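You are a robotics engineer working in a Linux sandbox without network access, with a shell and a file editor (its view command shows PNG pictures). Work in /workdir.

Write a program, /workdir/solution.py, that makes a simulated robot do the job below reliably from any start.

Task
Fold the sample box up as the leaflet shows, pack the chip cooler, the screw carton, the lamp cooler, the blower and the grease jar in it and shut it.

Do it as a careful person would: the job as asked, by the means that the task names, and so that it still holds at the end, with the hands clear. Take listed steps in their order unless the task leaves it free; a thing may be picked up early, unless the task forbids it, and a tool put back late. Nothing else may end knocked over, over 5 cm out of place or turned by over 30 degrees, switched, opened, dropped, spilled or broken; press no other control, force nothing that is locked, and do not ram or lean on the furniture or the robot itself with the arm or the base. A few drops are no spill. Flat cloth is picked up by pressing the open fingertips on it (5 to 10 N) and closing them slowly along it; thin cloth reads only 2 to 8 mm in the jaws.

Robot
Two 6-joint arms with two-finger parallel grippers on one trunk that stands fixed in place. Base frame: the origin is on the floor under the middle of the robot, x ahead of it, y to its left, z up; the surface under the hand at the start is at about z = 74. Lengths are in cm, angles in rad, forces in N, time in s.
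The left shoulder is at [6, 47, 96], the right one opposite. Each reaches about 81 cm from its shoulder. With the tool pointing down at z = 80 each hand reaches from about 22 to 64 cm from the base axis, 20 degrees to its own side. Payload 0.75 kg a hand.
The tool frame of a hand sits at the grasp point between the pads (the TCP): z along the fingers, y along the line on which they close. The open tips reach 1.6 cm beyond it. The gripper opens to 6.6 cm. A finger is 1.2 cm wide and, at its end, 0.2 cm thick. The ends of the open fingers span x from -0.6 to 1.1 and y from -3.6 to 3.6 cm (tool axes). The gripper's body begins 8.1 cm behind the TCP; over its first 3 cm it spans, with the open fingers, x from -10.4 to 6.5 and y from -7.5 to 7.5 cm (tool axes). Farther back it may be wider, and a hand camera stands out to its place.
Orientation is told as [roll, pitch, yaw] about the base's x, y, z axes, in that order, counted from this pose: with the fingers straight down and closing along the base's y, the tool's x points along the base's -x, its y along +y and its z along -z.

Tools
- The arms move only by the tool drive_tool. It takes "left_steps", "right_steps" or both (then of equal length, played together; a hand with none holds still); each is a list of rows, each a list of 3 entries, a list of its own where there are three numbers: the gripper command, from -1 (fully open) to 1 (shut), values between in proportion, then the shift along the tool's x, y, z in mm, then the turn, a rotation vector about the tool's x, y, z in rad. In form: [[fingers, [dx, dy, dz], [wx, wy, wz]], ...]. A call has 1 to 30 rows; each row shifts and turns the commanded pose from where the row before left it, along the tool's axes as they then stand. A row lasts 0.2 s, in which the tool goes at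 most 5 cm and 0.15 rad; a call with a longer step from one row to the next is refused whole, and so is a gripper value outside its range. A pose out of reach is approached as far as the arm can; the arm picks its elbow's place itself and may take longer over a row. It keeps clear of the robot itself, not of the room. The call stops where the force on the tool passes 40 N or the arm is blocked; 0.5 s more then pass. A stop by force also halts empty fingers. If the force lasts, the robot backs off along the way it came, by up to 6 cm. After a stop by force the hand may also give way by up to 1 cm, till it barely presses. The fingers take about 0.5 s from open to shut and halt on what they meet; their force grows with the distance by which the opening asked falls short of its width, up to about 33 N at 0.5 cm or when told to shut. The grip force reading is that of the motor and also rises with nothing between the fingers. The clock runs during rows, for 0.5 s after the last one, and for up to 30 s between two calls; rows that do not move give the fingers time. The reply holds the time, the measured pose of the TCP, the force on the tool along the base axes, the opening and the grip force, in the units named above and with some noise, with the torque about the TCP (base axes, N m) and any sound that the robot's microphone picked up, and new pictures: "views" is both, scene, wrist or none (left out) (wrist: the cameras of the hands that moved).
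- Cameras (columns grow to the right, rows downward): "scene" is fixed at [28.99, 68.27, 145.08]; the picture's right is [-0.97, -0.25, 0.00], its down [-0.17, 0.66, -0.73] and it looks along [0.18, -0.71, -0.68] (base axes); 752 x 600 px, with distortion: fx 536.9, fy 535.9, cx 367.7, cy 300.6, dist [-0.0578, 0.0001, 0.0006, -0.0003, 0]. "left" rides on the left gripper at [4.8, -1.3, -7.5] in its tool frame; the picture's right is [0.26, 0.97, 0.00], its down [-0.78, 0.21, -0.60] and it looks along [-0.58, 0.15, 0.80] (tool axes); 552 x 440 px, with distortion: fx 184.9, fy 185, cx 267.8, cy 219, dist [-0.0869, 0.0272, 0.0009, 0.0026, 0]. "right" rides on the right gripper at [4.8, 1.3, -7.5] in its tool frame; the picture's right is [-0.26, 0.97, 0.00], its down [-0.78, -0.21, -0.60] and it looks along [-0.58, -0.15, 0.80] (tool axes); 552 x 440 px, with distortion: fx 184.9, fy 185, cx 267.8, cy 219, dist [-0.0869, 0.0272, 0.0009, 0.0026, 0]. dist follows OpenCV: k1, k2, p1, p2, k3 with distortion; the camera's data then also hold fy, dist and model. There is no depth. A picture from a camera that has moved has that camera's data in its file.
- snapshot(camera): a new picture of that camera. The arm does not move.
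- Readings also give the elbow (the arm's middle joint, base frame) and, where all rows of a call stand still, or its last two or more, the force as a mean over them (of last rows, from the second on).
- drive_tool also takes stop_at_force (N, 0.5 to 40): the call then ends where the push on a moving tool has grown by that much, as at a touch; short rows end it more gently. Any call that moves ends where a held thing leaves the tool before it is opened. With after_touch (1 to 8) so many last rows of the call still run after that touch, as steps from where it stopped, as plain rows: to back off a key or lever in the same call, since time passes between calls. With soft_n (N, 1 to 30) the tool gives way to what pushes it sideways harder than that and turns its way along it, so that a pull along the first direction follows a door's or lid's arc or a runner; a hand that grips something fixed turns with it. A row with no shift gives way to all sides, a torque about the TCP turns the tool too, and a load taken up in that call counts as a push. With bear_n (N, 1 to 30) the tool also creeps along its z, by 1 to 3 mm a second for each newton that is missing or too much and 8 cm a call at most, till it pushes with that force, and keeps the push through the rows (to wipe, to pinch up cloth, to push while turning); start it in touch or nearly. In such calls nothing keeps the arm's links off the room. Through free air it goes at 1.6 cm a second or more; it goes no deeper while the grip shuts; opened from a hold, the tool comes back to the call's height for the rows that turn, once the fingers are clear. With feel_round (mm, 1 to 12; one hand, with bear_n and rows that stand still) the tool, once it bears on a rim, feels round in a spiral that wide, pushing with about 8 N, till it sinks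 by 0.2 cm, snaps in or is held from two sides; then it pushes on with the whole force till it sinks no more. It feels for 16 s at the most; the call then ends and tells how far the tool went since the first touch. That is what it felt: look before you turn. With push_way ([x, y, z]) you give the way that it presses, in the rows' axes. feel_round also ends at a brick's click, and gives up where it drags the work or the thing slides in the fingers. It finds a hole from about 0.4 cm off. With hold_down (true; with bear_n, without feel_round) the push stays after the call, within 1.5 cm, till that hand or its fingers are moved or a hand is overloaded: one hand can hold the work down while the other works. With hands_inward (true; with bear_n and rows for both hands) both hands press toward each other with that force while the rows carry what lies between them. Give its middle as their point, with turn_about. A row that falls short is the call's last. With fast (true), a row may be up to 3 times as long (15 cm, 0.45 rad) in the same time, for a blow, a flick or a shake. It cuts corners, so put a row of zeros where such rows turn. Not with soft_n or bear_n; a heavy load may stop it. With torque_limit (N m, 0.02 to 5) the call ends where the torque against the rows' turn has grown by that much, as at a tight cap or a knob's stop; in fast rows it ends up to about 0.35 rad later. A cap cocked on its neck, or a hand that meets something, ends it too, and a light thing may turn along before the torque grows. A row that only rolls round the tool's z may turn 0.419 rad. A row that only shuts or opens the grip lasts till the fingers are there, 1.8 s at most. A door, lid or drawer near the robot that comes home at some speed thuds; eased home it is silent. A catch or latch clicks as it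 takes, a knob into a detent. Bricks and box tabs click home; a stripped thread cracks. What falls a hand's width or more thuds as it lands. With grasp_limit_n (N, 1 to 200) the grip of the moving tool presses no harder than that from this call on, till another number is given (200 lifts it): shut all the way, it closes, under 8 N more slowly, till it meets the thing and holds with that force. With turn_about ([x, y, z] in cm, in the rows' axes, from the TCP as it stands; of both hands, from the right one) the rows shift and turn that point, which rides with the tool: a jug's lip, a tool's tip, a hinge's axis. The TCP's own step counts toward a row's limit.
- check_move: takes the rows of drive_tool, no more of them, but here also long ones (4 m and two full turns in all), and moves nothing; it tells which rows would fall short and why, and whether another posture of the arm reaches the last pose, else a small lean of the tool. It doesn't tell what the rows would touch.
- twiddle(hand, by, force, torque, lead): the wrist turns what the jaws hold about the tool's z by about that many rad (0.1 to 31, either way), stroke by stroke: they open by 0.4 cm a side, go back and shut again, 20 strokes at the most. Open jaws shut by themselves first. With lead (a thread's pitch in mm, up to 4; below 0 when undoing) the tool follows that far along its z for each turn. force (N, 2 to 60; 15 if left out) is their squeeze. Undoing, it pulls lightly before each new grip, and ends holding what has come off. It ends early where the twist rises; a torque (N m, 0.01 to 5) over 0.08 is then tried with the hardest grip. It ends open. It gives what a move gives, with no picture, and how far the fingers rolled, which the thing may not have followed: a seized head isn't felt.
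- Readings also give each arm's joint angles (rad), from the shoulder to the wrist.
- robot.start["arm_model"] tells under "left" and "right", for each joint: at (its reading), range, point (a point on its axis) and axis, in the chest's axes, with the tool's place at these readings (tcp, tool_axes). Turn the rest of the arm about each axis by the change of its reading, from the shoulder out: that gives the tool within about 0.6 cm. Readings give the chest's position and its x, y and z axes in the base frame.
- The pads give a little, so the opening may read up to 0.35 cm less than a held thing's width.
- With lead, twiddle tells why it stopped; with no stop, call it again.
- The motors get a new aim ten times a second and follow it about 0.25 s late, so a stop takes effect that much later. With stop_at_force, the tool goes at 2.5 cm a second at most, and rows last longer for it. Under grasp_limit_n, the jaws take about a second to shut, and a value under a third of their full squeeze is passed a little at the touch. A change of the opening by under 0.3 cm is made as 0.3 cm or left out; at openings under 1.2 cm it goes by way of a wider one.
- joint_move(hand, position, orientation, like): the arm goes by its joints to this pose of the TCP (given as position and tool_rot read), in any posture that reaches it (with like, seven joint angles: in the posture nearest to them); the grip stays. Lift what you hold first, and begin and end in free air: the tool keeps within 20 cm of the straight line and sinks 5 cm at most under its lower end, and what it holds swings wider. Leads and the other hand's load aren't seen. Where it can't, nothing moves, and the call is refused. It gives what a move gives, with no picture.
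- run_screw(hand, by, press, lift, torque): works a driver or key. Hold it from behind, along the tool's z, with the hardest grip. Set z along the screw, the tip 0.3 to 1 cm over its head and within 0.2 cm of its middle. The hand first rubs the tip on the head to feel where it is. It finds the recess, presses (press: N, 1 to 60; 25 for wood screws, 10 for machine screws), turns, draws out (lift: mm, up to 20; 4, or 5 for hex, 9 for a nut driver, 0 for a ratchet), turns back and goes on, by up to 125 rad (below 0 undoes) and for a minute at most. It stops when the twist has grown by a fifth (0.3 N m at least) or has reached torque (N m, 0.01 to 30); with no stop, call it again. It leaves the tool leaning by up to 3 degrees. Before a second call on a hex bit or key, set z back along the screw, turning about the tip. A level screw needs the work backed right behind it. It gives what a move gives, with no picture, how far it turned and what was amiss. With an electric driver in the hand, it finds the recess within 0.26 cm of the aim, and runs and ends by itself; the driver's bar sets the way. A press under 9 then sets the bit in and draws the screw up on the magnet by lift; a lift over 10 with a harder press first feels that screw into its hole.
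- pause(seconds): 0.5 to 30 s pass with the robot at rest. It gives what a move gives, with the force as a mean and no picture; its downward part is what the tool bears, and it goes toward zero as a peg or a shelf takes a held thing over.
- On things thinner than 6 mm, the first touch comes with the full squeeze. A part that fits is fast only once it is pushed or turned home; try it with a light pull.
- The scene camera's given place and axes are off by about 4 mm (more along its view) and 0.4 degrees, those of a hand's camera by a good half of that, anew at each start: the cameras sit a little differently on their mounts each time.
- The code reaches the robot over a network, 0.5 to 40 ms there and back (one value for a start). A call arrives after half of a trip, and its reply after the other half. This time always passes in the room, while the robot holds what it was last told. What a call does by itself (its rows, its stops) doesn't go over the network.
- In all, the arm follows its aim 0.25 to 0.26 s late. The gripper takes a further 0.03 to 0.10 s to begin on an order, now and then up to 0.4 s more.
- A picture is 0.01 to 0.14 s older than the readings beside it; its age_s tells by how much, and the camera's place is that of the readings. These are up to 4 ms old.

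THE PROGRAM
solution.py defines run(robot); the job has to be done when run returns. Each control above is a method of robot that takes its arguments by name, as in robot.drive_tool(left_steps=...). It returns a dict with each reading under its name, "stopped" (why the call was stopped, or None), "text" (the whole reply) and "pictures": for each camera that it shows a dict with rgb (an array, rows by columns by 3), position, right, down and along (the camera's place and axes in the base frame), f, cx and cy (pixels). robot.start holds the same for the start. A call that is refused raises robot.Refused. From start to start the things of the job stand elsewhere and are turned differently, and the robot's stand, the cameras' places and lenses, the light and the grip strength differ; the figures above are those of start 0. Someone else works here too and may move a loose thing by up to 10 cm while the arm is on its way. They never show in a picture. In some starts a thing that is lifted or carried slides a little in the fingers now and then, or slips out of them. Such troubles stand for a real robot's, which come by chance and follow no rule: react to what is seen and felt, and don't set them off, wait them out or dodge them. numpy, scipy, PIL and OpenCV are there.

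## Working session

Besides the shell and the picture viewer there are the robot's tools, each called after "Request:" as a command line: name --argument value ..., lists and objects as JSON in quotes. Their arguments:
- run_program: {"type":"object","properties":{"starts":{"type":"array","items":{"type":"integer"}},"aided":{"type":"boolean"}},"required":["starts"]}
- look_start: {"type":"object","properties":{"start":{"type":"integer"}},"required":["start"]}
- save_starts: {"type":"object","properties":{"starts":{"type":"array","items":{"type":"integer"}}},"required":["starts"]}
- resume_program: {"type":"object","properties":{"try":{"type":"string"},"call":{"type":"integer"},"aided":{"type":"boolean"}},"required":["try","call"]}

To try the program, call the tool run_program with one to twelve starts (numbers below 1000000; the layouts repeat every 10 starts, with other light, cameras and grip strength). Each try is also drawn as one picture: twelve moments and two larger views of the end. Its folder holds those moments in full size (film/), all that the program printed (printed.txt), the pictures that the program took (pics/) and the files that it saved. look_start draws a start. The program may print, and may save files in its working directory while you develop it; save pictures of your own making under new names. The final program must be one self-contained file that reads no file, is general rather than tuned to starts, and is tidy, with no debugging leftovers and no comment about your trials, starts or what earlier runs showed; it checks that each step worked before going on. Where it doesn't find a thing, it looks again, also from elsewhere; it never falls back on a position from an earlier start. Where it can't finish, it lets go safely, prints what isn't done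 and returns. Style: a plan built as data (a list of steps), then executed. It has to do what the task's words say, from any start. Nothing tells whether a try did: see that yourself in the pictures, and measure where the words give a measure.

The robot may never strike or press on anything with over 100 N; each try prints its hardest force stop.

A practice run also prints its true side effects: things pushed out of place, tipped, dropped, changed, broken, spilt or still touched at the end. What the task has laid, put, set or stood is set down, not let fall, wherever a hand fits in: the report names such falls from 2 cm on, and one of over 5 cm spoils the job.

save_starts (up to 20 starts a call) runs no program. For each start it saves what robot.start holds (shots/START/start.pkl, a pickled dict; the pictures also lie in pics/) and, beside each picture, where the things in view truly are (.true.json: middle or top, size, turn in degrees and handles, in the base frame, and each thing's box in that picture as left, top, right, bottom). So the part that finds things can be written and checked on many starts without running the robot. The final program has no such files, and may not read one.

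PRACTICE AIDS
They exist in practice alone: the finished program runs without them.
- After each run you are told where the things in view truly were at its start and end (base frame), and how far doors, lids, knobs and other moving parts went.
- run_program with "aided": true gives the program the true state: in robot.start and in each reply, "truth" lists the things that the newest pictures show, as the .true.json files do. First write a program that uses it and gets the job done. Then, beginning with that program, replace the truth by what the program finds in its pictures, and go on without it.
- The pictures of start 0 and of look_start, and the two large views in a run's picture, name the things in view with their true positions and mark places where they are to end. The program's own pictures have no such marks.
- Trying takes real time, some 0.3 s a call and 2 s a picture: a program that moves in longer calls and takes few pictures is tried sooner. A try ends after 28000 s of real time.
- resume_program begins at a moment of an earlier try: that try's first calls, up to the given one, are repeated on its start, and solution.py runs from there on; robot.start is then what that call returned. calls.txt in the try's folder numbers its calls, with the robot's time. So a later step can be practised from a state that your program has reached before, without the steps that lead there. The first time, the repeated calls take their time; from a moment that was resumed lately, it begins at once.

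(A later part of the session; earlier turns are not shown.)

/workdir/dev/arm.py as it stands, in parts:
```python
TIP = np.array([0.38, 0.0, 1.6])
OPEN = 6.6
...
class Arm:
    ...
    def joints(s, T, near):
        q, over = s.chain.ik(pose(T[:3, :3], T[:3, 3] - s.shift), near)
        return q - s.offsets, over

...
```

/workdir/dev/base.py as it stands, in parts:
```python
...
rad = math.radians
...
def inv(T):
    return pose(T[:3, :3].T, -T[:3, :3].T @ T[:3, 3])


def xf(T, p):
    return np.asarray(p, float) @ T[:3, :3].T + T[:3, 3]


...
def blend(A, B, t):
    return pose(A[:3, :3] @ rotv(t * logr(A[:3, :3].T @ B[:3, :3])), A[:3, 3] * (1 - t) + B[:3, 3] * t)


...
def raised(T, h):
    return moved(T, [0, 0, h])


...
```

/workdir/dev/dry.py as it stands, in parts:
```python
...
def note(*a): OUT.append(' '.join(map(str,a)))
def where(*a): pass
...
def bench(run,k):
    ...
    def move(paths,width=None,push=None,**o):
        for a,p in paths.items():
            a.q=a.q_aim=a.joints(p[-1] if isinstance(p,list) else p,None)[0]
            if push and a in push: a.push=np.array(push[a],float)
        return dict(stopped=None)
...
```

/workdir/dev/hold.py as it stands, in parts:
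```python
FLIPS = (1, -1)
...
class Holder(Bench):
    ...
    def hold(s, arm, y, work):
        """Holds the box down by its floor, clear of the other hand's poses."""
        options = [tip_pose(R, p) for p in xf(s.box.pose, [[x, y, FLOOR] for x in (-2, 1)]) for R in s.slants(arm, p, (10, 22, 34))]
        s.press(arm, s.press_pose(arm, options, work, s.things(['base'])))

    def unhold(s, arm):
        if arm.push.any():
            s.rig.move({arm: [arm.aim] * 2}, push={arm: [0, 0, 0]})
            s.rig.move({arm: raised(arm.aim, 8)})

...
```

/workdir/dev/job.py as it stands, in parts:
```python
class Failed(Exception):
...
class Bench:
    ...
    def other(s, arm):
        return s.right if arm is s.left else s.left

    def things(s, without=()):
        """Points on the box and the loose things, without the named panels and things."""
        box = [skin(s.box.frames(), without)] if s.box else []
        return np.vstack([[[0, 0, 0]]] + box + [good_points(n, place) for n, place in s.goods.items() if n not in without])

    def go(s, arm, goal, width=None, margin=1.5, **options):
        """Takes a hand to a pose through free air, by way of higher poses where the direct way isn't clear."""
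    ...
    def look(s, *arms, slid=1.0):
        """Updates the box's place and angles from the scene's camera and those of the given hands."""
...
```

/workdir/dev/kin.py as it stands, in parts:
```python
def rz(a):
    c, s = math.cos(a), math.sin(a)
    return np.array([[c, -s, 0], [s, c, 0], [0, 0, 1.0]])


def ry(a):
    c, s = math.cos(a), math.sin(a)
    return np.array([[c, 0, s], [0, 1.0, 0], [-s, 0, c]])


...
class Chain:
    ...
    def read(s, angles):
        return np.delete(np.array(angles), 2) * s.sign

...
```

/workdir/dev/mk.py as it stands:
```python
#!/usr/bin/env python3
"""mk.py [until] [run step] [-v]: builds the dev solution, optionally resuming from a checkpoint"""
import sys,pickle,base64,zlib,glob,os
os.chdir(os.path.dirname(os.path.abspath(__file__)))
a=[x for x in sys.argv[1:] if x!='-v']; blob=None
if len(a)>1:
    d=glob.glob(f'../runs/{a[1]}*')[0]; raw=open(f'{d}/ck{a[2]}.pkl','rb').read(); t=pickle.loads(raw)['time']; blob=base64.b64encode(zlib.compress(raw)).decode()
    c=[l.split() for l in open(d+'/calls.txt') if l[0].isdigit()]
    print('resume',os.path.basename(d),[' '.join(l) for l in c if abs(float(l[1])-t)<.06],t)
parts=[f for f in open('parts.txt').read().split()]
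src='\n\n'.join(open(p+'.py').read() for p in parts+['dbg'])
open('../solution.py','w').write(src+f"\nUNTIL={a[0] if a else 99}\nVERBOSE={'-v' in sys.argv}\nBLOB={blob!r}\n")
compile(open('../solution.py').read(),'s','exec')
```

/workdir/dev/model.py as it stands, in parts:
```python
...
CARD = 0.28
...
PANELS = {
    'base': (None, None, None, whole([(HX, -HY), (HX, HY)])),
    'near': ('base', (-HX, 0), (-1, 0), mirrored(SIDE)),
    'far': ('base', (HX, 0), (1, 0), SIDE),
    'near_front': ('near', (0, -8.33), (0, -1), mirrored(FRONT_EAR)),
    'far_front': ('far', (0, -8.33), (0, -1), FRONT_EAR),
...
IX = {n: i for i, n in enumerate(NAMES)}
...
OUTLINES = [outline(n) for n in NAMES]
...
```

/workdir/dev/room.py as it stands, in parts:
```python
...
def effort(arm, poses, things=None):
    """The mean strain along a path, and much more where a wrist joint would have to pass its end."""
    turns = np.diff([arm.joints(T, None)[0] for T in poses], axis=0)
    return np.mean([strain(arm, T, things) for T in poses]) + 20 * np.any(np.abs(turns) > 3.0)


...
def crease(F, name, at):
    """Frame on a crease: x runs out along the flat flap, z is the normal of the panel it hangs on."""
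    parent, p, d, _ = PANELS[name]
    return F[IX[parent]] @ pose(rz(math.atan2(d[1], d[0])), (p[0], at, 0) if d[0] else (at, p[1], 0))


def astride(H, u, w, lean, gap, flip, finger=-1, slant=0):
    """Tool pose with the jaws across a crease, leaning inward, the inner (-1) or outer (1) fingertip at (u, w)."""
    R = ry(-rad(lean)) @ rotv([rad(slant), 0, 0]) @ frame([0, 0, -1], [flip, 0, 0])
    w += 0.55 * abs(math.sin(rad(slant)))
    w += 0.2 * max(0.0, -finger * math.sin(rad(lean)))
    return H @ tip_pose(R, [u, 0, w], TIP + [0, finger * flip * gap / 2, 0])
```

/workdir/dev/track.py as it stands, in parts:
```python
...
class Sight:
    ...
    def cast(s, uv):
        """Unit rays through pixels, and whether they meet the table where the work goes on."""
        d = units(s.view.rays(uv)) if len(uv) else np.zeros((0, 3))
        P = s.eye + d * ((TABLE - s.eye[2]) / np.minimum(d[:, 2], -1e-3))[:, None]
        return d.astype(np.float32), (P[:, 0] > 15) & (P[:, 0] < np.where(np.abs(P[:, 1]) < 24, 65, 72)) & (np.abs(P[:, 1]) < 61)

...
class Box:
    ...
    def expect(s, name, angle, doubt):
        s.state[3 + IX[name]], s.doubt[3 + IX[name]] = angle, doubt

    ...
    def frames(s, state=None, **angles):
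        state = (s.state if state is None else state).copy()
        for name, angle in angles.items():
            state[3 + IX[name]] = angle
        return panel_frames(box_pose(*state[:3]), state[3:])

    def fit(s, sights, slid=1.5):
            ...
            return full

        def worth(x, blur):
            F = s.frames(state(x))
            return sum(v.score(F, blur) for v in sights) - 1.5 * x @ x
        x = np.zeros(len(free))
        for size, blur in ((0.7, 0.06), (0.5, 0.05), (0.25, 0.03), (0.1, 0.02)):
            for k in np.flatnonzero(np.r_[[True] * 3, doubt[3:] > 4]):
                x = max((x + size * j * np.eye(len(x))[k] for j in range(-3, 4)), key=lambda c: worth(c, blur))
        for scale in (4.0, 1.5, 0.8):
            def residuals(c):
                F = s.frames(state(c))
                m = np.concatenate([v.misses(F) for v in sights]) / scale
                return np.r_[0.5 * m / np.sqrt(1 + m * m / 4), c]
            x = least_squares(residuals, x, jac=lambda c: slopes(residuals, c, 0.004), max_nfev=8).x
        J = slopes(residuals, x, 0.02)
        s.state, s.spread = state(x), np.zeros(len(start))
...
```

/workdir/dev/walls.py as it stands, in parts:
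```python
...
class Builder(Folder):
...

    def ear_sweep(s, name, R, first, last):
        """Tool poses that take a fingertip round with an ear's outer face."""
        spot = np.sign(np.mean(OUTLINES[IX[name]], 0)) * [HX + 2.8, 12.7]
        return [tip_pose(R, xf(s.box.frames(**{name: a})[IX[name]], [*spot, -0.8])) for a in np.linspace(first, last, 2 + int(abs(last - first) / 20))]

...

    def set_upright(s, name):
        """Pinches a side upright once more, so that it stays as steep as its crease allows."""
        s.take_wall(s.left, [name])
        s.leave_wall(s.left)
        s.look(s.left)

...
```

```bash
cd /workdir/dev; cp walls.py old/walls_v3.py; python3 - <<'EOF'
s=open('track.py').read()
s=s.replace("(P[:, 0] > 15) & (P[:, 0] < np.where","(P[:, 0] > 30.3) & (P[:, 0] < np.where")
s=s.replace("""                x = max((x + size * j * np.eye(len(x))[k] for j in range(-3, 4)), key=lambda c: worth(c, blur))""",
"""                steps = np.linspace(-3, 3, 7 + 2 * int(size * doubt[k] / 6))
                x = max((x + size * j * np.eye(len(x))[k] for j in steps), key=lambda c: worth(c, blur))""")
open('track.py','w').write(s)
s=open('walls.py').read()
a=s.index("    def ear_sweep"); b=s.index("    def set_upright")
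s=s[:a]+'''    def ear_sweep(s, name, flip, lean, tilt, last=1.3):
        """Poses and openings in which the inner finger takes an ear round, and the jaws squeeze it toward its side."""
        side, (sx, sy), first = PANELS[name][0], np.sign(OUTLINES[IX[name]][0]), s.box[name] - 35
        angles = np.r_[np.linspace(first, 100, 2 + int((100 - first) / 25)), 120, 145]
        stations = [(s.box[side], 4 * math.sin(a) - 0.4 * math.cos(a), 4 * math.cos(a) + 0.5 * math.sin(a), np.interp(a, np.radians([100, 120, 145]), [OPEN, 5.6, 3.8]))
                    for a in np.radians(angles)] + [(87 + lean, last - CARD / 2, -3.5, last)]
        return [astride(crease(s.box.frames(), side, sy * (8.33 + along)), *(ry(-rad(angle)) @ [2.8, 0, off])[::2], lean, gap, flip, -1, -sx * sy * tilt)
                for angle, off, along, gap in stations], [station[3] for station in stations]

    def fold_ears(s, end, rest):
        """Turns in the two ears at one end of the box."""
        arm, ways = s.right if end == 'front' else s.left, {}
        names = [name for name in ('far_' + end, 'near_' + end) if s.box[name] < rest - 7]
        for name in names:
            def cost(way):
                roll = arm.joints(s.ear_sweep(name, *way)[0][0], None)[0][5]
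                return 3 * effort(arm, s.ear_sweep(name, *way)[0][::2], s.things([name])) + (way[1] / 10) ** 2 + 0.1 * abs(roll - arm.q[5])
            ways[name] = min(((flip, lean, tilt) for flip in FLIPS for lean in (-10, -5, 0, 5, 10) for tilt in (22, 30, 38)), key=cost)
            note('ear', name, ways[name], round(cost(ways[name]), 1))
        s.hold(s.other(arm), 5.0 if end == 'front' else -5.0, [T for n in names for T in s.ear_sweep(n, *ways[n])[0][::3]])
        for name in names:
            for attempt in range(4):
                path, gaps = s.ear_sweep(name, *ways[name], 1.3 - 0.3 * attempt)
                s.go(arm, raised(path[0], 6), width=OPEN)
                s.rig.move({arm: path[:-2]}, width=gaps[:-2], speed=1.3, grasp_limit_n=200)
                where(s, arm, name)
                s.rig.move({arm: [path[-2], blend(path[-2], path[-1], 0.5), path[-1]]}, width=[gaps[-2], np.mean(gaps[-2:]), gaps[-1]], speed=0.5, rest=2)
                where(s, arm, 'squeezed')
                s.rig.move({arm: path[-2:-6:-1] + [raised(path[-5], 7)]}, width=gaps[-2:-6:-1] + [OPEN], speed=2.0, rest=1)
                s.box.expect(name, (s.box[name] + rest) / 2, 35)
                s.box.expect(PANELS[name][0], 72, 6)
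                s.look(arm, slid=0.5)
                if s.box[name] > rest - 7:
                    break
            else:
                raise Failed(f'the {name} ear does not stay in')
        s.unhold(s.other(arm))

'''+s[b:]
open('walls.py','w').write(s)
EOF
cat dry.py; python3 - <<'EOF'
import sys; sys.path.insert(0,'/workdir/dev')
from dry import *
s=bench('088_start0',8)
for n,arm in (('far_front',s.right),('near_front',s.right),('far_back',s.left),('near_back',s.left)):
    c=[(round(effort(arm,s.ear_sweep(n,f,l,t)[0][::2],s.things([n])),1),f,l,t) for f in FLIPS for l in (-10,0,10) for t in (22,30,38)]
    print(n,sorted(c)[:5])
P,G=s.ear_sweep('near_back',1,0,30)
for T,g in zip(P,G): print(xf(inv(s.box.pose)@T,TIP+[0,-g/2,0]),g,(inv(s.box.pose)@T)[:3,2])
EOF
./mk.py 10 088_start0 8
```

```text
import os
HERE=os.path.dirname(os.path.abspath(__file__))
exec(open(HERE+"/off.py").read())
exec(open(HERE+"/dbg.py").read())
OUT=[]
def note(*a): OUT.append(' '.join(map(str,a)))
def where(*a): pass
tell=spotted=where
def bench(run,k):
    raw=open(rundir(run)+f'/ck{k}.pkl','rb').read()
    s,_=restore(Fake(1),base64.b64encode(zlib.compress(raw)))
    def move(paths,width=None,push=None,**o):
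        for a,p in paths.items():
            a.q=a.q_aim=a.joints(p[-1] if isinstance(p,list) else p,None)[0]
            if push and a in push: a.push=np.array(push[a],float)
        return dict(stopped=None)
    s.rig.move=move; s.rig.settle=lambda a:None; s.rig.insist=lambda *a,**k:0; s.look=lambda *a,**k:1; s.go=lambda a,T,**k:move({a:T})
    for a in (s.left,s.right): a.gap=0.2
    return s
far_front [(np.float64(2.1), 1, 10, 38), (np.float64(2.3), -1, 10, 38), (np.float64(3.5), 1, 10, 30), (np.float64(4.0), -1, 10, 30), (np.float64(7.0), 1, 10, 22)]
near_front [(np.float64(0.0), 1, 10, 22), (np.float64(0.2), -1, 10, 22), (np.float64(0.3), 1, 10, 30), (np.float64(0.7), -1, 10, 30), (np.float64(0.9), 1, 10, 38)]
far_back [(np.float64(0.0), -1, 0, 22), (np.float64(0.0), -1, 0, 30), (np.float64(0.0), -1, 0, 38), (np.float64(0.0), -1, 10, 22), (np.float64(0.0), -1, 10, 30)]
near_back [(np.float64(0.0), -1, 10, 22), (np.float64(0.2), 1, 10, 22), (np.float64(0.3), -1, 10, 30), (np.float64(0.7), 1, 10, 30), (np.float64(0.9), -1, 10, 38)]
[-13.52  11.32   2.11] 6.6 [-0.   -0.5  -0.87]
[-12.22  12.13   2.54] 6.6 [-0.   -0.5  -0.87]
[-10.75  12.36   3.03] 6.6 [-0.   -0.5  -0.87]
[-9.31 11.97  3.5 ] 6.6 [-0.   -0.5  -0.87]
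[-8.14 11.03  3.89] 6.6 [-0.   -0.5  -0.87]
[-7.41  9.68  4.13] 6.6 [-0.   -0.5  -0.87]
[-7.23  8.13  4.19] 6.6 [-0.   -0.5  -0.87]
[-7.55  6.76  4.09] 5.6 [-0.   -0.5  -0.87]
[-8.54  5.34  3.76] 3.8 [-0.   -0.5  -0.87]
[-9.14  4.83  3.13] 1.3 [-0.   -0.5  -0.87]
resume 088_start0 ['148 252.8 s drive_tool', '149 252.8 s snapshot', '150 252.8 s snapshot'] 252.8
```

```bash
cd /workdir/dev; python3 - <<'EOF'
s=open('walls.py').read()
s=s.replace("np.interp(a, np.radians([100, 120, 145]), [OPEN, 5.6, 3.8])","np.interp(a, np.radians([-20, 70, 100, 120, 145]), [1.5, OPEN, OPEN, 5.6, 3.8])")
s=s.replace("s.go(arm, raised(path[0], 6), width=OPEN)\n                s.rig.move({arm: path[:-2]}","s.go(arm, raised(path[0], 6), width=gaps[0])\n                s.rig.move({arm: path[:-2]}")
open('walls.py','w').write(s)
EOF
./mk.py 10 088_start0 8
```

```text
resume 088_start0 ['148 252.8 s drive_tool', '149 252.8 s snapshot', '150 252.8 s snapshot'] 252.8
```

Request:
resume_program --try "088_start0" --call 150 --aided true

```text
start 0: the program ran to its end; ended at 361 s after 62 calls; force stops 4, the hardest at 47 N; side effects: none; picture: runs/091_start0/film.png
truly, at the start (base frame, cm): sample box middle [41.3, 3.5, 74.1], turned 4.0 degrees; chip cooler middle [34.8, -24.4, 75.2], turned -83.0 degrees; sample box inside top [41.3, 3.7, 74.3], turned 4.0 degrees; screw carton middle [39.9, -33.1, 75.1], turned -101.0 degrees; lamp cooler middle [47.6, -24.3, 75.2], turned -84.0 degrees; blower middle [55.8, -20.5, 75.0], turned -103.0 degrees; grease jar middle [53.2, -37.1, 75.4], turned -64.0 degrees; sample box left side middle [28.6, 2.6, 74.1], turned to 0.0 degrees (shut 90.0, open 0.0); sample box front wall middle [42.1, -7.7, 74.1],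 turned to -0.0 degrees (shut 90.0, open 0.0); sample box left front ear middle [29.4, -8.6, 74.1], turned to -0.0 degrees (shut 90.0, open 0.0); sample box back wall middle [40.6, 14.7, 74.1], turned to -0.0 degrees (shut 90.0, open 0.0); sample box left back ear middle [27.9, 13.8, 74.1], turned to 0.0 degrees (shut 90.0, open 0.0); sample box wall top middle [42.3, -10.6, 74.1], turned to -0.0 degrees (shut 90.0, open 0.0); sample box inner wall middle [42.5, -13.4, 74.1], turned to -0.0 degrees (shut 90.0, open 0.0); sample box right side middle [54.0, 4.4, 74.1], turned to 0.0 degrees (shut 90.0, open 0.0); sample box right front ear middle [54.8, -6.9, 74.1], turned to -0.0 degrees (shut 90.0, open 0.0)
truly, at the end (base frame, cm): sample box middle [41.4, 9.1, 74.2], turned 0.0 degrees; chip cooler middle [34.8, -24.4, 75.2], turned -83.0 degrees; sample box inside top [41.4, 9.3, 74.3], turned 0.0 degrees; screw carton middle [39.9, -33.1, 75.1], turned -101.0 degrees; lamp cooler middle [47.6, -24.3, 75.2], turned -84.0 degrees; blower middle [55.8, -20.5, 75.0], turned -103.0 degrees; grease jar middle [53.2, -37.1, 75.4], turned -64.0 degrees; sample box left back ear middle [33.0, 17.3, 77.5], turned to 91.6 degrees (shut 90.0, open 0.0); sample box right front ear middle [50.0, 0.8, 77.7], turned to 88.6 degrees (shut 90.0, open 0.0); sample box left front ear middle [33.2, 0.5, 77.5], turned to 84.3 degrees (shut 90.0, open 0.0); sample box front wall middle [41.5, -2.1, 74.2], turned to 0.0 degrees (shut 90.0, open 0.0); sample box wall top middle [41.5, -5.0, 74.2], turned to 1.1 degrees (shut 90.0, open 0.0); sample box left side middle [30.4, 9.0, 76.6], turned to 70.9 degrees (shut 90.0, open 0.0); sample box right side middle [52.6, 9.2, 76.5],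 turned to 66.2 degrees (shut 90.0, open 0.0); sample box inner wall middle [41.5, -7.8, 74.3], turned to 1.2 degrees (shut 90.0, open 0.0); sample box back wall middle [41.3, 20.4, 74.2], turned to 0.0 degrees (shut 90.0, open 0.0)
truly, parts that move: sample box left side turns from 90 (shut) to 0 (open) degrees: 0 at the start, 0 to 138.8 on the way, 70.9 at the end; sample box front wall turns from 90 (shut) to 0 (open) degrees: -0 at the start, -12.1 to 3.7 on the way, 0 at the end; sample box left front ear turns from 90 (shut) to 0 (open) degrees: -0 at the start, -4.8 to 151.4 on the way, 84.3 at the end; sample box back wall turns from 90 (shut) to 0 (open) degrees: -0 at the start, -1.6 to 9 on the way, 0 at the end; sample box left back ear turns from 90 (shut) to 0 (open) degrees: 0 at the start, -4.4 to 172 on the way, 91.6 at the end; sample box wall top turns from 90 (shut) to 0 (open) degrees: -0 at the start, -0 to 7.9 on the way, 1.1 at the end; sample box inner wall turns from 90 (shut) to 0 (open) degrees: -0 at the start, -0 to 1.6 on the way, 1.2 at the end; sample box right side turns from 90 (shut) to 0 (open) degrees: 0 at the start, 0 to 136.1 on the way, 66.2 at the end
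```

```bash
cd /workdir/dev; W=170 ./n
```

```text
/workdir/runs/091_start0
253 == 8 fold_ears front 88
253 ear far_front (1, 10, 38) 5.1
253 ear near_front (1, 10, 22) 1.6
253 press left 0.2 tilt 22 gap 3.8
257 look#0 288 0.73 [40. 10.2 0.8] n73 f72 | d[-0.3 0.4 -0.2] n72 f70 fF-1 nB-1 fB-1 fW1
261 held l tip[0.9 5.1 0.3] err[-0.1 0.1 -0.] gap0.0 g25.8 F[3. -2. 19.] n72 f70 fF-1 nB-1 fB-1 fW1 [40.3 9.8 1.] 
270 far_front r tip[10.3 -6.9 4.6] err[0. -0.2 -0.1] gap5.56 g0.4 F[-18. -16. 4.] o20/75.93 n72 f65 fF121 nB-1 fB-1 fW1 [40.3 9.8 1.] 
272 squeezed r tip[9.6 -5.2 3.1] err[0.3 -0.3 -0.] gap1.32 g1.7 F[8. 5. 4.] o20/75.93 n72 f95 fF167 fB-1 fW1 [40.3 9.8 1.] 
274 look#1 340 0.94 [40.1 9.5 1.] n72 f70 fF89 | d[-0.2 -0.3 0.] n72 f70 fF89 fB-1 fW1
283 STOP row 13 (right hand)
287 near_front r tip[-11. -11.6 4.2] err[0. 0. 0.] gap6.48 g0.1 F[4. 5. 6.] o10/76.06 n111 f70 nF31 fF89 nB-2 fB-1 F-11 R8 I2 K2 fW1 [40.3 9.9 1.] 
292 squeezed r tip[-8.9 -4.4 4.5] err[0.3 0.4 1.5] gap1.32 g0.5 F[-8. -11. 3.] o10/75.99 n79 f70 nF151 fF89 nB-1 fB-1 R1 I2 fW1 [40.4 9.9 2.] 
294 look#2 293 0.85 [40.2 9.7 1.6] n58 f70 nF84 fF88 | d[-0.2 -0.2 -0.4] n58 f70 nF84 fF89 nB-1 fB-1 R1 I2 fW1
297 == 9 fold_ears back 88
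297 ear far_back (-1, 0, 22) 0.0
297 ear near_back (-1, 10, 22) 3.1
297 press right 0.5 tilt 34 gap 1.9
305 look#3 226 0.77 [40.1 9.7 1.5] n58 f69 nF85 fF88 | d[-0.3 -0.3 -0.5] n58 f70 nF84 fF89 nB-1 fB-1 R1 I1 fW1
309 held r tip[1.1 -5. 0.5] err[0.1 0. 0.1] gap0.0 g23.2 F[6. 8. 17.] n58 f70 nF84 fF89 nB-1 fB-1 R1 I1 fW1 [40.4 9.9 2.] 
314 far_back l tip[10.7 6.7 5.1] err[0.2 -0.1 1.] gap5.6 g0.1 F[-13. 6. 3.] o19/75.83 n58 f70 nF84 fF89 nB-1 fB24 R1 I1 fW1 [40.4 9.9 2.] 
317 squeezed l tip[10.3 4.8 4.] err[0.5 -0. 0.9] gap1.32 g0.8 F[6. -1. 4.] o19/75.83 n58 f83 nF84 fF89 nB-1 fB24 R1 I1 fW1 [40.4 9.9 2.] 
319 look#4 393 0.88 [40.1 9.7 1.5] n58 f71 nF86 fF88 fB24 | d[-0.3 -0.2 -0.5] n58 f70 nF84 fF89 nB-1 fB24 R1 I1 fW1
324 far_back l tip[10.9 6.7 4.8] err[0.4 -0. 0.7] gap5.56 g0.3 F[-15. 8. 2.] o18/75.83 n58 f64 nF84 fF89 nB-1 fB120 R1 I1 fW1 [40.4 9.9 2.] 
326 squeezed l tip[10.5 4.9 4.] err[0.6 0. 0.9] gap1.04 g0.7 F[6. -1. 5.] o19/75.83 n58 f82 nF84 fF89 nB-1 fB171 R1 I1 fW1 [40.4 9.9 2.] 
328 look#5 411 0.89 [40.2 9.7 1.6] n58 f67 nF86 fF88 fB89 | d[-0.2 -0.2 -0.4] n58 f66 nF84 fF89 nB-1 fB90 R1 I1 fW1
337 STOP row 9 (left hand): the force on the tool passed its limit at 46 N (the readings
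341 near_back l tip[-14.5 11. 4.2] err[0. 0. 0.] gap3.56 g0.1 F[2. -1. 5.] o9/75.86 n72 f66 nF84 fF89 nB1 fB90 R1 I1 fW1 [40.6 9.8 0.] 
341 STOP row 13 (left hand)
345 squeezed l tip[-12.6 7.1 4.3] err[0. 0. 0.] gap3.72 g0.0 F[5. -5. 4.] o10/75.84 n92 f66 nF84 fF89 nB1 fB90 R1 I1 fW1 [40.8 9.6 1.] 
345 STOP row 4 (left hand): the force on the tool passed its limit at 47 N (the readings
347 look#6 243 0.92 [41.1 8.8 0.6] n85 f66 nF85 fF89 nB2 fB89 | d[-0.3 -0.4 -0.4] n85 f66 nF84 fF89 nB1 fB90 R1 I1 fW1
353 near_back l tip[-9.6 6.9 3.8] err[-0.1 0.2 -0.1] gap5.6 g0.3 F[-8. 8. 4.] o12/75.85 n69 f66 nF84 fF89 nB118 fB90 R1 I1 fW1 [41.4 9.1 0.] 
356 squeezed l tip[-9.7 4.8 2.8] err[-0.3 -0. -0.2] gap0.96 g7.5 F[-11. 12. 5.] o13/75.84 n92 f66 nF84 fF89 nB172 fB90 R1 I1 fW1 [41.4 9.1 0.] 
358 look#7 368 1.00 [41.1 8.8 0.5] n72 f66 nF85 fF89 nB91 fB89 | d[-0.3 -0.3 0.5] n71 f66 nF84 fF89 nB92 fB90 R1 I1 fW1
```

```bash
cd /workdir/runs/091_start0; ls film pics | head -50; grep STOP notes.txt; sed -n 1,200p calls.txt | tail -62 | head -24 | tr '\n' ';'
```

```text
film:
00_0s.png
01_27s.png
02_48s.png
03_82s.png
04_111s.png
05_142s.png
06_171s.png
07_215s.png
08_257s.png
09_294s.png
10_328s.png
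11_361s.png

pics:
179_left.json
179_left.png
183_scene.json
183_scene.png
184_left.json
184_left.png
194_scene.json
194_scene.png
195_right.json
195_right.png
203_scene.json
203_scene.png
204_right.json
204_right.png
209_scene.json
209_scene.png
210_right.json
210_right.png
218_scene.json
218_scene.png
219_left.json
219_left.png
224_scene.json
224_scene.png
225_left.json
225_left.png
235_scene.json
235_scene.png
236_left.json
236_left.png
242_scene.json
242_scene.png
243_left.json
243_left.png
283 STOP stopped in row 13 (right hand): the force on the tool passed its limit at 40 N (the readin
337 STOP stopped in row 9 (left hand): the force on the tool passed its limit at 46 N (the readings
341 STOP stopped in row 13 (left hand): the force on the tool passed its limit at 40 N (the reading
345 STOP stopped in row 4 (left hand): the force on the tool passed its limit at 47 N (the readings
139 234.4 s snapshot;140 241.7 s drive_tool;141 243.6 s drive_tool;142 243.6 s snapshot;143 243.7 s snapshot;144 245.5 s drive_tool;145 247.6 s drive_tool;146 249.9 s drive_tool;147 251.2 s drive_tool;148 252.8 s drive_tool;149 252.8 s snapshot;150 252.8 s snapshot;151 254.8 s joint_move;152 256.7 s drive_tool;153 256.7 s snapshot;154 256.8 s snapshot;155 258.4 s drive_tool;156 259.5 s drive_tool;157 260.6 s drive_tool;158 261.3 s joint_move;159 265.9 s drive_tool;160 269.7 s drive_tool;161 272.2 s drive_tool;162 274.5 s drive_tool;
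```

View /workdir/runs/091_start0/film.png

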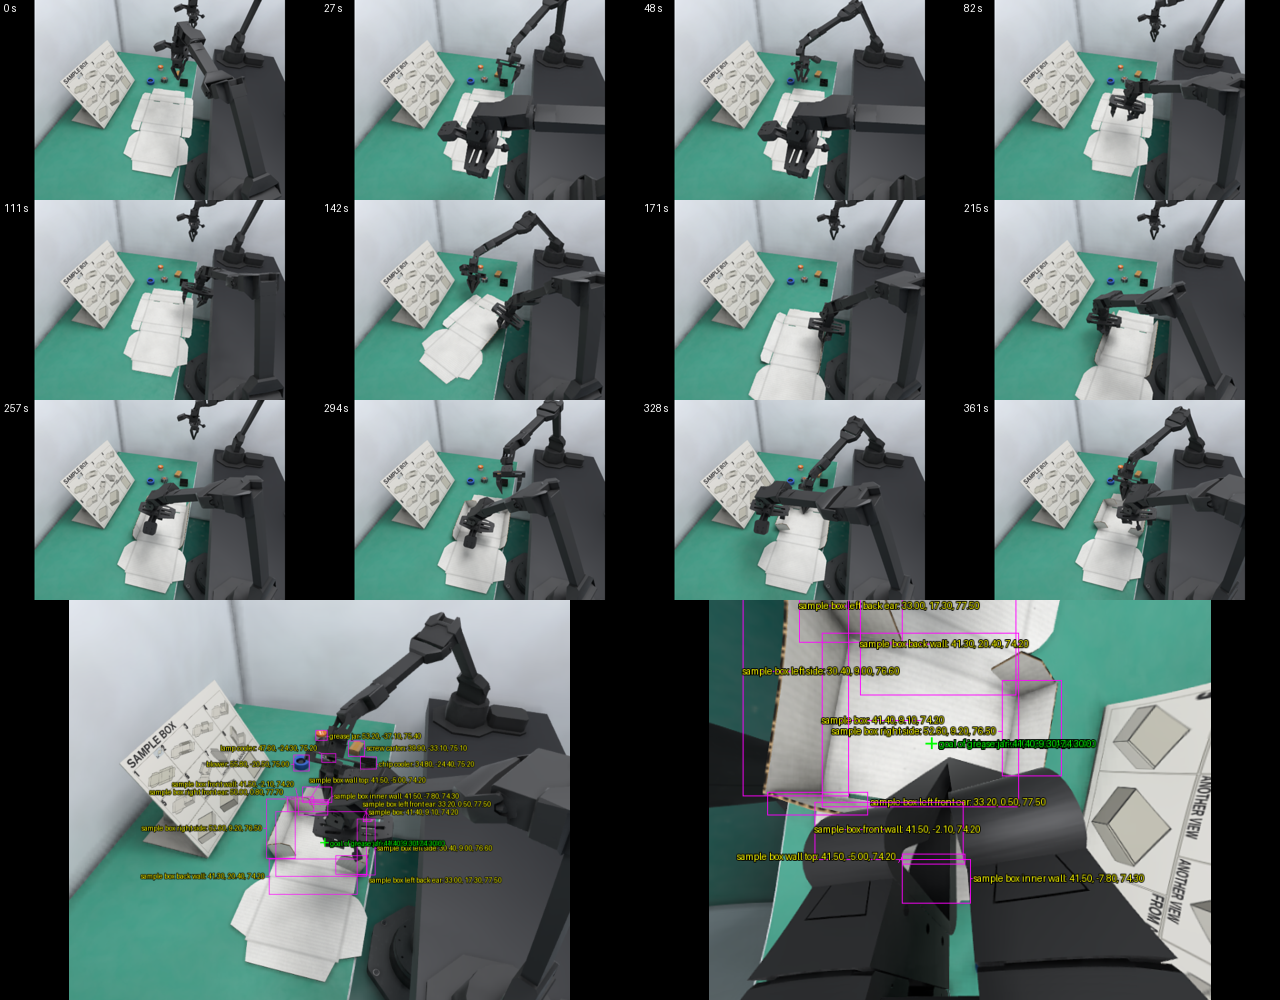

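```bash
cd /workdir/dev; python3 - <<'EOF'
s=open('walls.py').read()
a=s.index("    def ear_sweep"); b=s.index("    def set_upright")
s=s[:a]+'''    def ear_poses(s, name, way, finger, stations):
        """Poses with a fingertip on an ear's outer face, for stations of side angle, ear angle, height and opening."""
        (flip, lean, tilt), (sx, sy), poses = way, np.sign(OUTLINES[IX[name]][0]), []
        for side, angle, height, gap in stations:
            along, inward = rz(rad(angle))[:2, :2] @ [4.2 + 0.3 * finger, -0.4]
            H = crease(s.box.frames(), PANELS[name][0], sy * (8.33 + along))
            poses.append(astride(H, *(ry(-rad(side)) @ [height, 0, inward])[::2], lean, gap, flip, finger, -sx * sy * tilt))
        return poses

    def ear_push(s, name, way):
        """The outer pad takes an ear round, low down, so that the side it hangs on doesn't give way instead."""
        return s.ear_poses(name, way, 1, [(78, angle, 1.7, 5.4) for angle in np.linspace(-32, 118, 7)])

    def ear_squeeze(s, name, way, last=168):
        """Poses and openings in which the inner finger takes an ear on round, and the jaws squeeze it toward its side."""
        side, upright = s.box[PANELS[name][0]], 87 + way[1]
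        stations = [(side, angle, 2.8, gap) for angle, gap in ((25, 5), (50, 6), (75, OPEN), (100, OPEN), (120, 5.6), (145, 3.8))]
        stations += [(side + t * (upright - side), 145 + t * (last - 145), 2.8, 3.8 + t * (0.5 + 4 * math.sin(rad(last)) - 3.8)) for t in (0.5, 1)]
        return s.ear_poses(name, way, -1, stations), [station[3] for station in stations]

    def fold_ears(s, end, rest):
        """Turns in the two ears at one end of the box."""
        arm, ways = s.right if end == 'front' else s.left, {}
        names = [name for name in ('far_' + end, 'near_' + end) if s.box[name] < rest - 7]

        def work(name, way):
            return s.ear_push(name, way)[::3] + s.ear_squeeze(name, way)[0][::7]
        for name in names:
            def cost(way):
                poses = work(name, way)
                return 3 * effort(arm, poses, s.things([name])) + (way[1] / 4) ** 2 + 0.1 * abs(arm.joints(poses[0], None)[0][5] - arm.q[5])
            ways[name] = min(((flip, lean, tilt) for flip in FLIPS for lean in (-5, 0, 4, 8) for tilt in (30, 37, 44)), key=cost)
            note('ear', name, ways[name], round(cost(ways[name]), 1))
        s.hold(s.other(arm), 5.0 if end == 'front' else -5.0, [T for name in names for T in work(name, ways[name])])
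        for name in names:
            for attempt in range(4):
                if s.box[name] < 55:
                    path = s.ear_push(name, ways[name])
                    s.go(arm, raised(path[0], 7), width=5.4)
                    s.rig.move({arm: path}, speed=1.3, grasp_limit_n=200)
                    where(s, arm, name)
                    s.rig.move({arm: [path[-2], raised(path[-2], 6)]}, speed=2.5)
                    s.box.expect(name, 60, 30)
                path, gaps = s.ear_squeeze(name, ways[name], 168 + 3 * attempt)
                s.go(arm, raised(path[0], 6), width=gaps[0])
                s.rig.move({arm: path[:-3]}, width=gaps[:-3], speed=1.5, grasp_limit_n=200)
                where(s, arm, 'round')
                s.rig.move({arm: path[-3:]}, width=gaps[-3:], speed=0.5, rest=2)
                where(s, arm, 'squeezed')
                s.rig.move({arm: path[-3:1:-1] + [raised(path[2], 7)]}, width=gaps[-3:1:-1] + [OPEN], speed=2.0, rest=1)
                s.box.expect(name, 60, 30)
                s.box.expect(PANELS[name][0], 72, 6)
                s.look(arm, slid=0.5)
                if s.box[name] > rest - 7:
                    break
            else:
                raise Failed(f'the {name} ear does not stay in')
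        s.unhold(s.other(arm))

'''+s[b:]
open('walls.py','w').write(s)
EOF
./mk.py 10 088_start0 8
```

```text
resume 088_start0 ['148 252.8 s drive_tool', '149 252.8 s snapshot', '150 252.8 s snapshot'] 252.8
```

Request:
resume_program --try "088_start0" --call 150 --aided true

```text
start 0: the program ran to its end; ended at 347 s after 54 calls; force stops 0; side effects: none; picture: runs/092_start0/film.png
truly, at the start (base frame, cm): sample box middle [41.3, 3.5, 74.1], turned 4.0 degrees; chip cooler middle [34.8, -24.4, 75.2], turned -83.0 degrees; sample box inside top [41.3, 3.7, 74.3], turned 4.0 degrees; screw carton middle [39.9, -33.1, 75.1], turned -101.0 degrees; lamp cooler middle [47.6, -24.3, 75.2], turned -84.0 degrees; blower middle [55.8, -20.5, 75.0], turned -103.0 degrees; grease jar middle [53.2, -37.1, 75.4], turned -64.0 degrees; sample box left side middle [28.6, 2.6, 74.1], turned to 0.0 degrees (shut 90.0, open 0.0); sample box front wall middle [42.1, -7.7, 74.1], turned to -0.0 degrees (shut 90.0, open 0.0); sample box left front ear middle [29.4, -8.6, 74.1], turned to -0.0 degrees (shut 90.0, open 0.0); sample box back wall middle [40.6, 14.7, 74.1], turned to -0.0 degrees (shut 90.0, open 0.0); sample box left back ear middle [27.9, 13.8, 74.1], turned to 0.0 degrees (shut 90.0, open 0.0); sample box wall top middle [42.3, -10.6, 74.1], turned to -0.0 degrees (shut 90.0, open 0.0); sample box inner wall middle [42.5, -13.4, 74.1], turned to -0.0 degrees (shut 90.0, open 0.0); sample box right side middle [54.0, 4.4, 74.1], turned to 0.0 degrees (shut 90.0, open 0.0); sample box right front ear middle [54.8, -6.9, 74.1], turned to -0.0 degrees (shut 90.0, open 0.0)
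truly, at the end (base frame, cm): sample box middle [40.3, 9.8, 74.2], turned 1.0 degrees; chip cooler middle [34.8, -24.4, 75.2], turned -83.0 degrees; sample box inside top [40.3, 10.0, 74.3], turned 1.0 degrees; screw carton middle [39.9, -33.1, 75.1], turned -101.0 degrees; lamp cooler middle [47.6, -24.3, 75.2], turned -84.0 degrees; blower middle [55.8, -20.5, 75.0], turned -103.0 degrees; grease jar middle [53.2, -37.1, 75.4], turned -64.0 degrees; sample box left back ear middle [31.8, 18.0, 77.5], turned to 90.7 degrees (shut 90.0, open 0.0); sample box right front ear middle [48.8, 1.5, 77.6], turned to 87.4 degrees (shut 90.0, open 0.0); sample box front wall middle [40.4, -1.4, 74.2], turned to 0.2 degrees (shut 90.0, open 0.0); sample box left front ear middle [32.1, 1.3, 77.6], turned to 88.8 degrees (shut 90.0, open 0.0); sample box wall top middle [40.5, -4.3, 74.2], turned to 0.0 degrees (shut 90.0, open 0.0); sample box right side middle [51.4, 10.0, 76.5], turned to 67.2 degrees (shut 90.0, open 0.0); sample box inner wall middle [40.5, -7.1, 74.2], turned to -0.0 degrees (shut 90.0, open 0.0); sample box left side middle [29.2, 9.6, 76.6], turned to 69.8 degrees (shut 90.0, open 0.0); sample box back wall middle [40.1, 21.0, 74.2], turned to -0.0 degrees (shut 90.0, open 0.0)
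truly, parts that move: sample box left side turns from 90 (shut) to 0 (open) degrees: 0 at the start, 0 to 87.9 on the way, 69.8 at the end; sample box front wall turns from 90 (shut) to 0 (open) degrees: -0 at the start, -0 to 0.2 on the way, 0.2 at the end; sample box left front ear turns from 90 (shut) to 0 (open) degrees: -0 at the start, -0.9 to 167.9 on the way, 88.8 at the end; sample box back wall turns from 90 (shut) to 0 (open) degrees: -0 at the start, -0 to -0 on the way, -0 at the end; sample box left back ear turns from 90 (shut) to 0 (open) degrees: 0 at the start, -1.1 to 168.4 on the way, 90.7 at the end; sample box wall top turns from 90 (shut) to 0 (open) degrees: -0 at the start, -0 to -0 on the way, 0 at the end; sample box inner wall turns from 90 (shut) to 0 (open) degrees: -0 at the start, -0 to -0 on the way, -0 at the end; sample box right side turns from 90 (shut) to 0 (open) degrees: 0 at the start, 0 to 89 on the way, 67.2 at the end
```

```bash
cd /workdir/dev; W=170 ./n | sed 's/o[0-9]*\/[0-9.]* //'
```

```text
/workdir/runs/092_start0
253 == 8 fold_ears front 88
253 ear far_front (-1, 4, 44) 4.0
253 ear near_front (1, 0, 30) 0.2
253 press left 0.0 tilt 10 gap 4.6
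256 look#0 297 0.95 [40. 9.5 0.8] n73 f71 | d[-0.3 -0.3 -0.2] n72 f70 fF-1 nB-1 fB-1 fW1
260 held l tip[1.1 5.1 0.2] err[0.1 0.1 -0.1] gap0.0 g25.8 F[5. -2. 21.] n72 f70 fF-1 nB-1 fB-1 fW1 [40.3 9.8 1.] 
270 far_front r tip[3.7 -6.7 2.7] err[-0. -0.1 -0.] gap5.44 g0.1 F[-12. -13. 5.] n72 f68 fF115 nB-1 fB-1 fW1 [40.3 9.8 1.] 
276 round r tip[10.5 -6.8 4.4] err[-0. -0.1 0.] gap5.6 g0.0 F[-17. -14. 5.] n72 f66 fF115 fB-1 fW1 [40.3 9.8 1.] 
278 squeezed r tip[10. -4.9 3.4] err[0.5 -0.3 0.2] gap1.24 g1.5 F[2. -0. 4.] n72 f89 fF167 fB-1 fW1 [40.3 9.8 1.] 
280 look#1 274 0.79 [40.1 9.5 1.1] n72 f70 fF85 | d[-0.2 -0.3 0.1] n72 f69 fF87 fB-1 fW1
287 near_front r tip[-3.8 -6.8 2.9] err[-0. -0.3 0.1] gap5.36 g0.1 F[-10. -14. 3.] n70 f69 nF115 fF87 fB-1 fW1 [40.3 9.8 1.] 
293 round r tip[-10.4 -6.9 4.2] err[0. -0.2 0.1] gap5.6 g0.3 F[-7. -14. 4.] n68 f69 nF115 fF87 fB-1 fW1 [40.3 9.8 1.] 
296 squeezed r tip[-9.9 -4.7 3.2] err[-0.1 -0.1 0.1] gap1.16 g1.7 F[-8. -12. 5.] n88 f69 nF168 fF87 fB-1 fW1 [40.3 9.8 1.] 
298 look#2 296 0.84 [40.1 9.6 1.] n70 f71 nF88 fF87 | d[-0.2 -0.2 0.] n69 f69 nF89 fF87 fB-1 fW1
301 == 9 fold_ears back 88
301 ear far_back (-1, 0, 30) 0.1
301 ear near_back (1, 0, 30) 0.8
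301 press right 0.5 tilt 34 gap 2.4
306 look#3 281 0.90 [40.1 9.6 1.] n70 f69 nF88 fF87 | d[-0.2 -0.3 0.] n69 f69 nF89 fF87 fB-1 fW1
310 held r tip[1.1 -5.1 0.3] err[0.1 -0.1 0.] gap0.0 g23.4 F[5. 6. 15.] n69 f69 nF89 fF87 fB-1 fW1 [40.3 9.9 1.] 
316 far_back l tip[3.8 6.9 2.8] err[0. 0.3 -0.] gap5.44 g0.1 F[-6. 4. 6.] n69 f68 nF89 fF87 fB116 fW1 [40.3 9.9 1.] 
321 round l tip[10.8 7. 4.] err[0.2 0.2 -0.2] gap5.6 g0.3 F[-14. 6. 5.] n69 f65 nF89 fF87 fB119 fW1 [40.3 9.8 1.] 
324 squeezed l tip[10. 4.9 3.] err[0.2 0.3 -0.1] gap1.32 g1.1 F[7. -1. 4.] n69 f86 nF89 fF87 fB167 fW1 [40.3 9.8 1.] 
326 look#4 428 0.93 [40. 9.6 0.9] n69 f68 nF90 fF87 fB87 | d[-0.3 -0.2 -0.1] n69 f67 nF89 fF87 fB87 fW1
333 near_back l tip[-3.7 6.8 2.7] err[0.1 0.3 -0.1] gap5.36 g0.0 F[-8. 7. 4.] n70 f67 nF89 fF87 nB116 fB87 fW1 [40.3 9.8 1.] 
339 round l tip[-10.7 6.9 4.] err[-0.1 0.2 -0.1] gap5.6 g0.2 F[-6. 8. 4.] n67 f67 nF89 fF87 nB118 fB87 fW1 [40.3 9.8 1.] 
342 squeezed l tip[-9.8 4.6 3.] err[-0.1 0. -0.2] gap1.2 g1.2 F[-8. 6. 4.] n88 f67 nF89 fF87 nB168 fB87 fW1 [40.3 9.8 1.] 
344 look#5 326 0.90 [39.9 9.6 1.] n70 f67 nF90 fF87 nB90 fB87 | d[-0.4 -0.2 -0.] n70 f67 nF89 fF87 nB91 fB87 fW1
```

```bash
cd /workdir/dev; ./mk.py 14 092_start0 10
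```

```text
resume 092_start0 ['204 347.1 s drive_tool'] 347.1
```

Request:
resume_program --try "092_start0" --call 204 --aided true

```text
start 0: the program ran to its end; ended at 500 s after 106 calls; force stops 0; side effects: none; picture: runs/093_start0/film.png
truly, at the start (base frame, cm): sample box middle [41.3, 3.5, 74.1], turned 4.0 degrees; chip cooler middle [34.8, -24.4, 75.2], turned -83.0 degrees; sample box inside top [41.3, 3.7, 74.3], turned 4.0 degrees; screw carton middle [39.9, -33.1, 75.1], turned -101.0 degrees; lamp cooler middle [47.6, -24.3, 75.2], turned -84.0 degrees; blower middle [55.8, -20.5, 75.0], turned -103.0 degrees; grease jar middle [53.2, -37.1, 75.4], turned -64.0 degrees; sample box left side middle [28.6, 2.6, 74.1], turned to 0.0 degrees (shut 90.0, open 0.0); sample box front wall middle [42.1, -7.7, 74.1], turned to -0.0 degrees (shut 90.0, open 0.0); sample box left front ear middle [29.4, -8.6, 74.1], turned to -0.0 degrees (shut 90.0, open 0.0); sample box back wall middle [40.6, 14.7, 74.1], turned to -0.0 degrees (shut 90.0, open 0.0); sample box left back ear middle [27.9, 13.8, 74.1], turned to 0.0 degrees (shut 90.0, open 0.0); sample box wall top middle [42.3, -10.6, 74.1], turned to -0.0 degrees (shut 90.0, open 0.0); sample box inner wall middle [42.5, -13.4, 74.1], turned to -0.0 degrees (shut 90.0, open 0.0); sample box right side middle [54.0, 4.4, 74.1], turned to 0.0 degrees (shut 90.0, open 0.0); sample box right front ear middle [54.8, -6.9, 74.1], turned to -0.0 degrees (shut 90.0, open 0.0)
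truly, at the end (base frame, cm): sample box middle [42.0, 3.2, 74.2], turned -16.0 degrees; chip cooler middle [34.8, -24.4, 75.2], turned -83.0 degrees; sample box inside top [42.0, 3.3, 74.3], turned -16.0 degrees; screw carton middle [39.9, -33.1, 75.1], turned -101.0 degrees; lamp cooler middle [47.6, -24.3, 75.2], turned -84.0 degrees; blower middle [55.8, -20.5, 75.0], turned -103.0 degrees; grease jar middle [53.2, -37.1, 75.4], turned -64.0 degrees; sample box inner wall middle [39.4, -6.1, 79.8], turned to 76.6 degrees (shut 90.0, open 0.0); sample box left front ear middle [31.9, -2.9, 77.5], turned to 85.3 degrees (shut 90.0, open 0.0); sample box wall top middle [38.8, -8.3, 78.5], turned to 28.4 degrees (shut 90.0, open 0.0); sample box right front ear middle [47.5, -7.3, 77.5], turned to 85.1 degrees (shut 90.0, open 0.0); sample box front wall middle [39.2, -6.7, 76.2], turned to 51.8 degrees (shut 90.0, open 0.0); sample box left side middle [31.5, 6.1, 76.6], turned to 72.6 degrees (shut 90.0, open 0.0); sample box right side middle [52.5, 0.2, 76.6], turned to 72.8 degrees (shut 90.0, open 0.0); sample box left back ear middle [36.4, 13.4, 77.4], turned to 90.3 degrees (shut 90.0, open 0.0); sample box right back ear middle [52.2, 9.1, 77.4], turned to 86.7 degrees (shut 90.0, open 0.0)
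truly, parts that move: sample box left side turns from 90 (shut) to 0 (open) degrees: 0 at the start, 0 to 91 on the way, 72.6 at the end; sample box front wall turns from 90 (shut) to 0 (open) degrees: -0 at the start, -0 to 90.7 on the way, 51.8 at the end; sample box left front ear turns from 90 (shut) to 0 (open) degrees: -0 at the start, -0.9 to 167.9 on the way, 85.3 at the end; sample box back wall turns from 90 (shut) to 0 (open) degrees: -0 at the start, -1 to 1.6 on the way, -0 at the end; sample box left back ear turns from 90 (shut) to 0 (open) degrees: 0 at the start, -1.1 to 168.4 on the way, 90.3 at the end; sample box wall top turns from 90 (shut) to 0 (open) degrees: -0 at the start, -0 to 53.6 on the way, 28.4 at the end; sample box inner wall turns from 90 (shut) to 0 (open) degrees: -0 at the start, -0 to 131.3 on the way, 76.6 at the end; sample box right side turns from 90 (shut) to 0 (open) degrees: 0 at the start, 0 to 89.7 on the way, 72.8 at the end
FAILED the tabs of the front wall did not click
```

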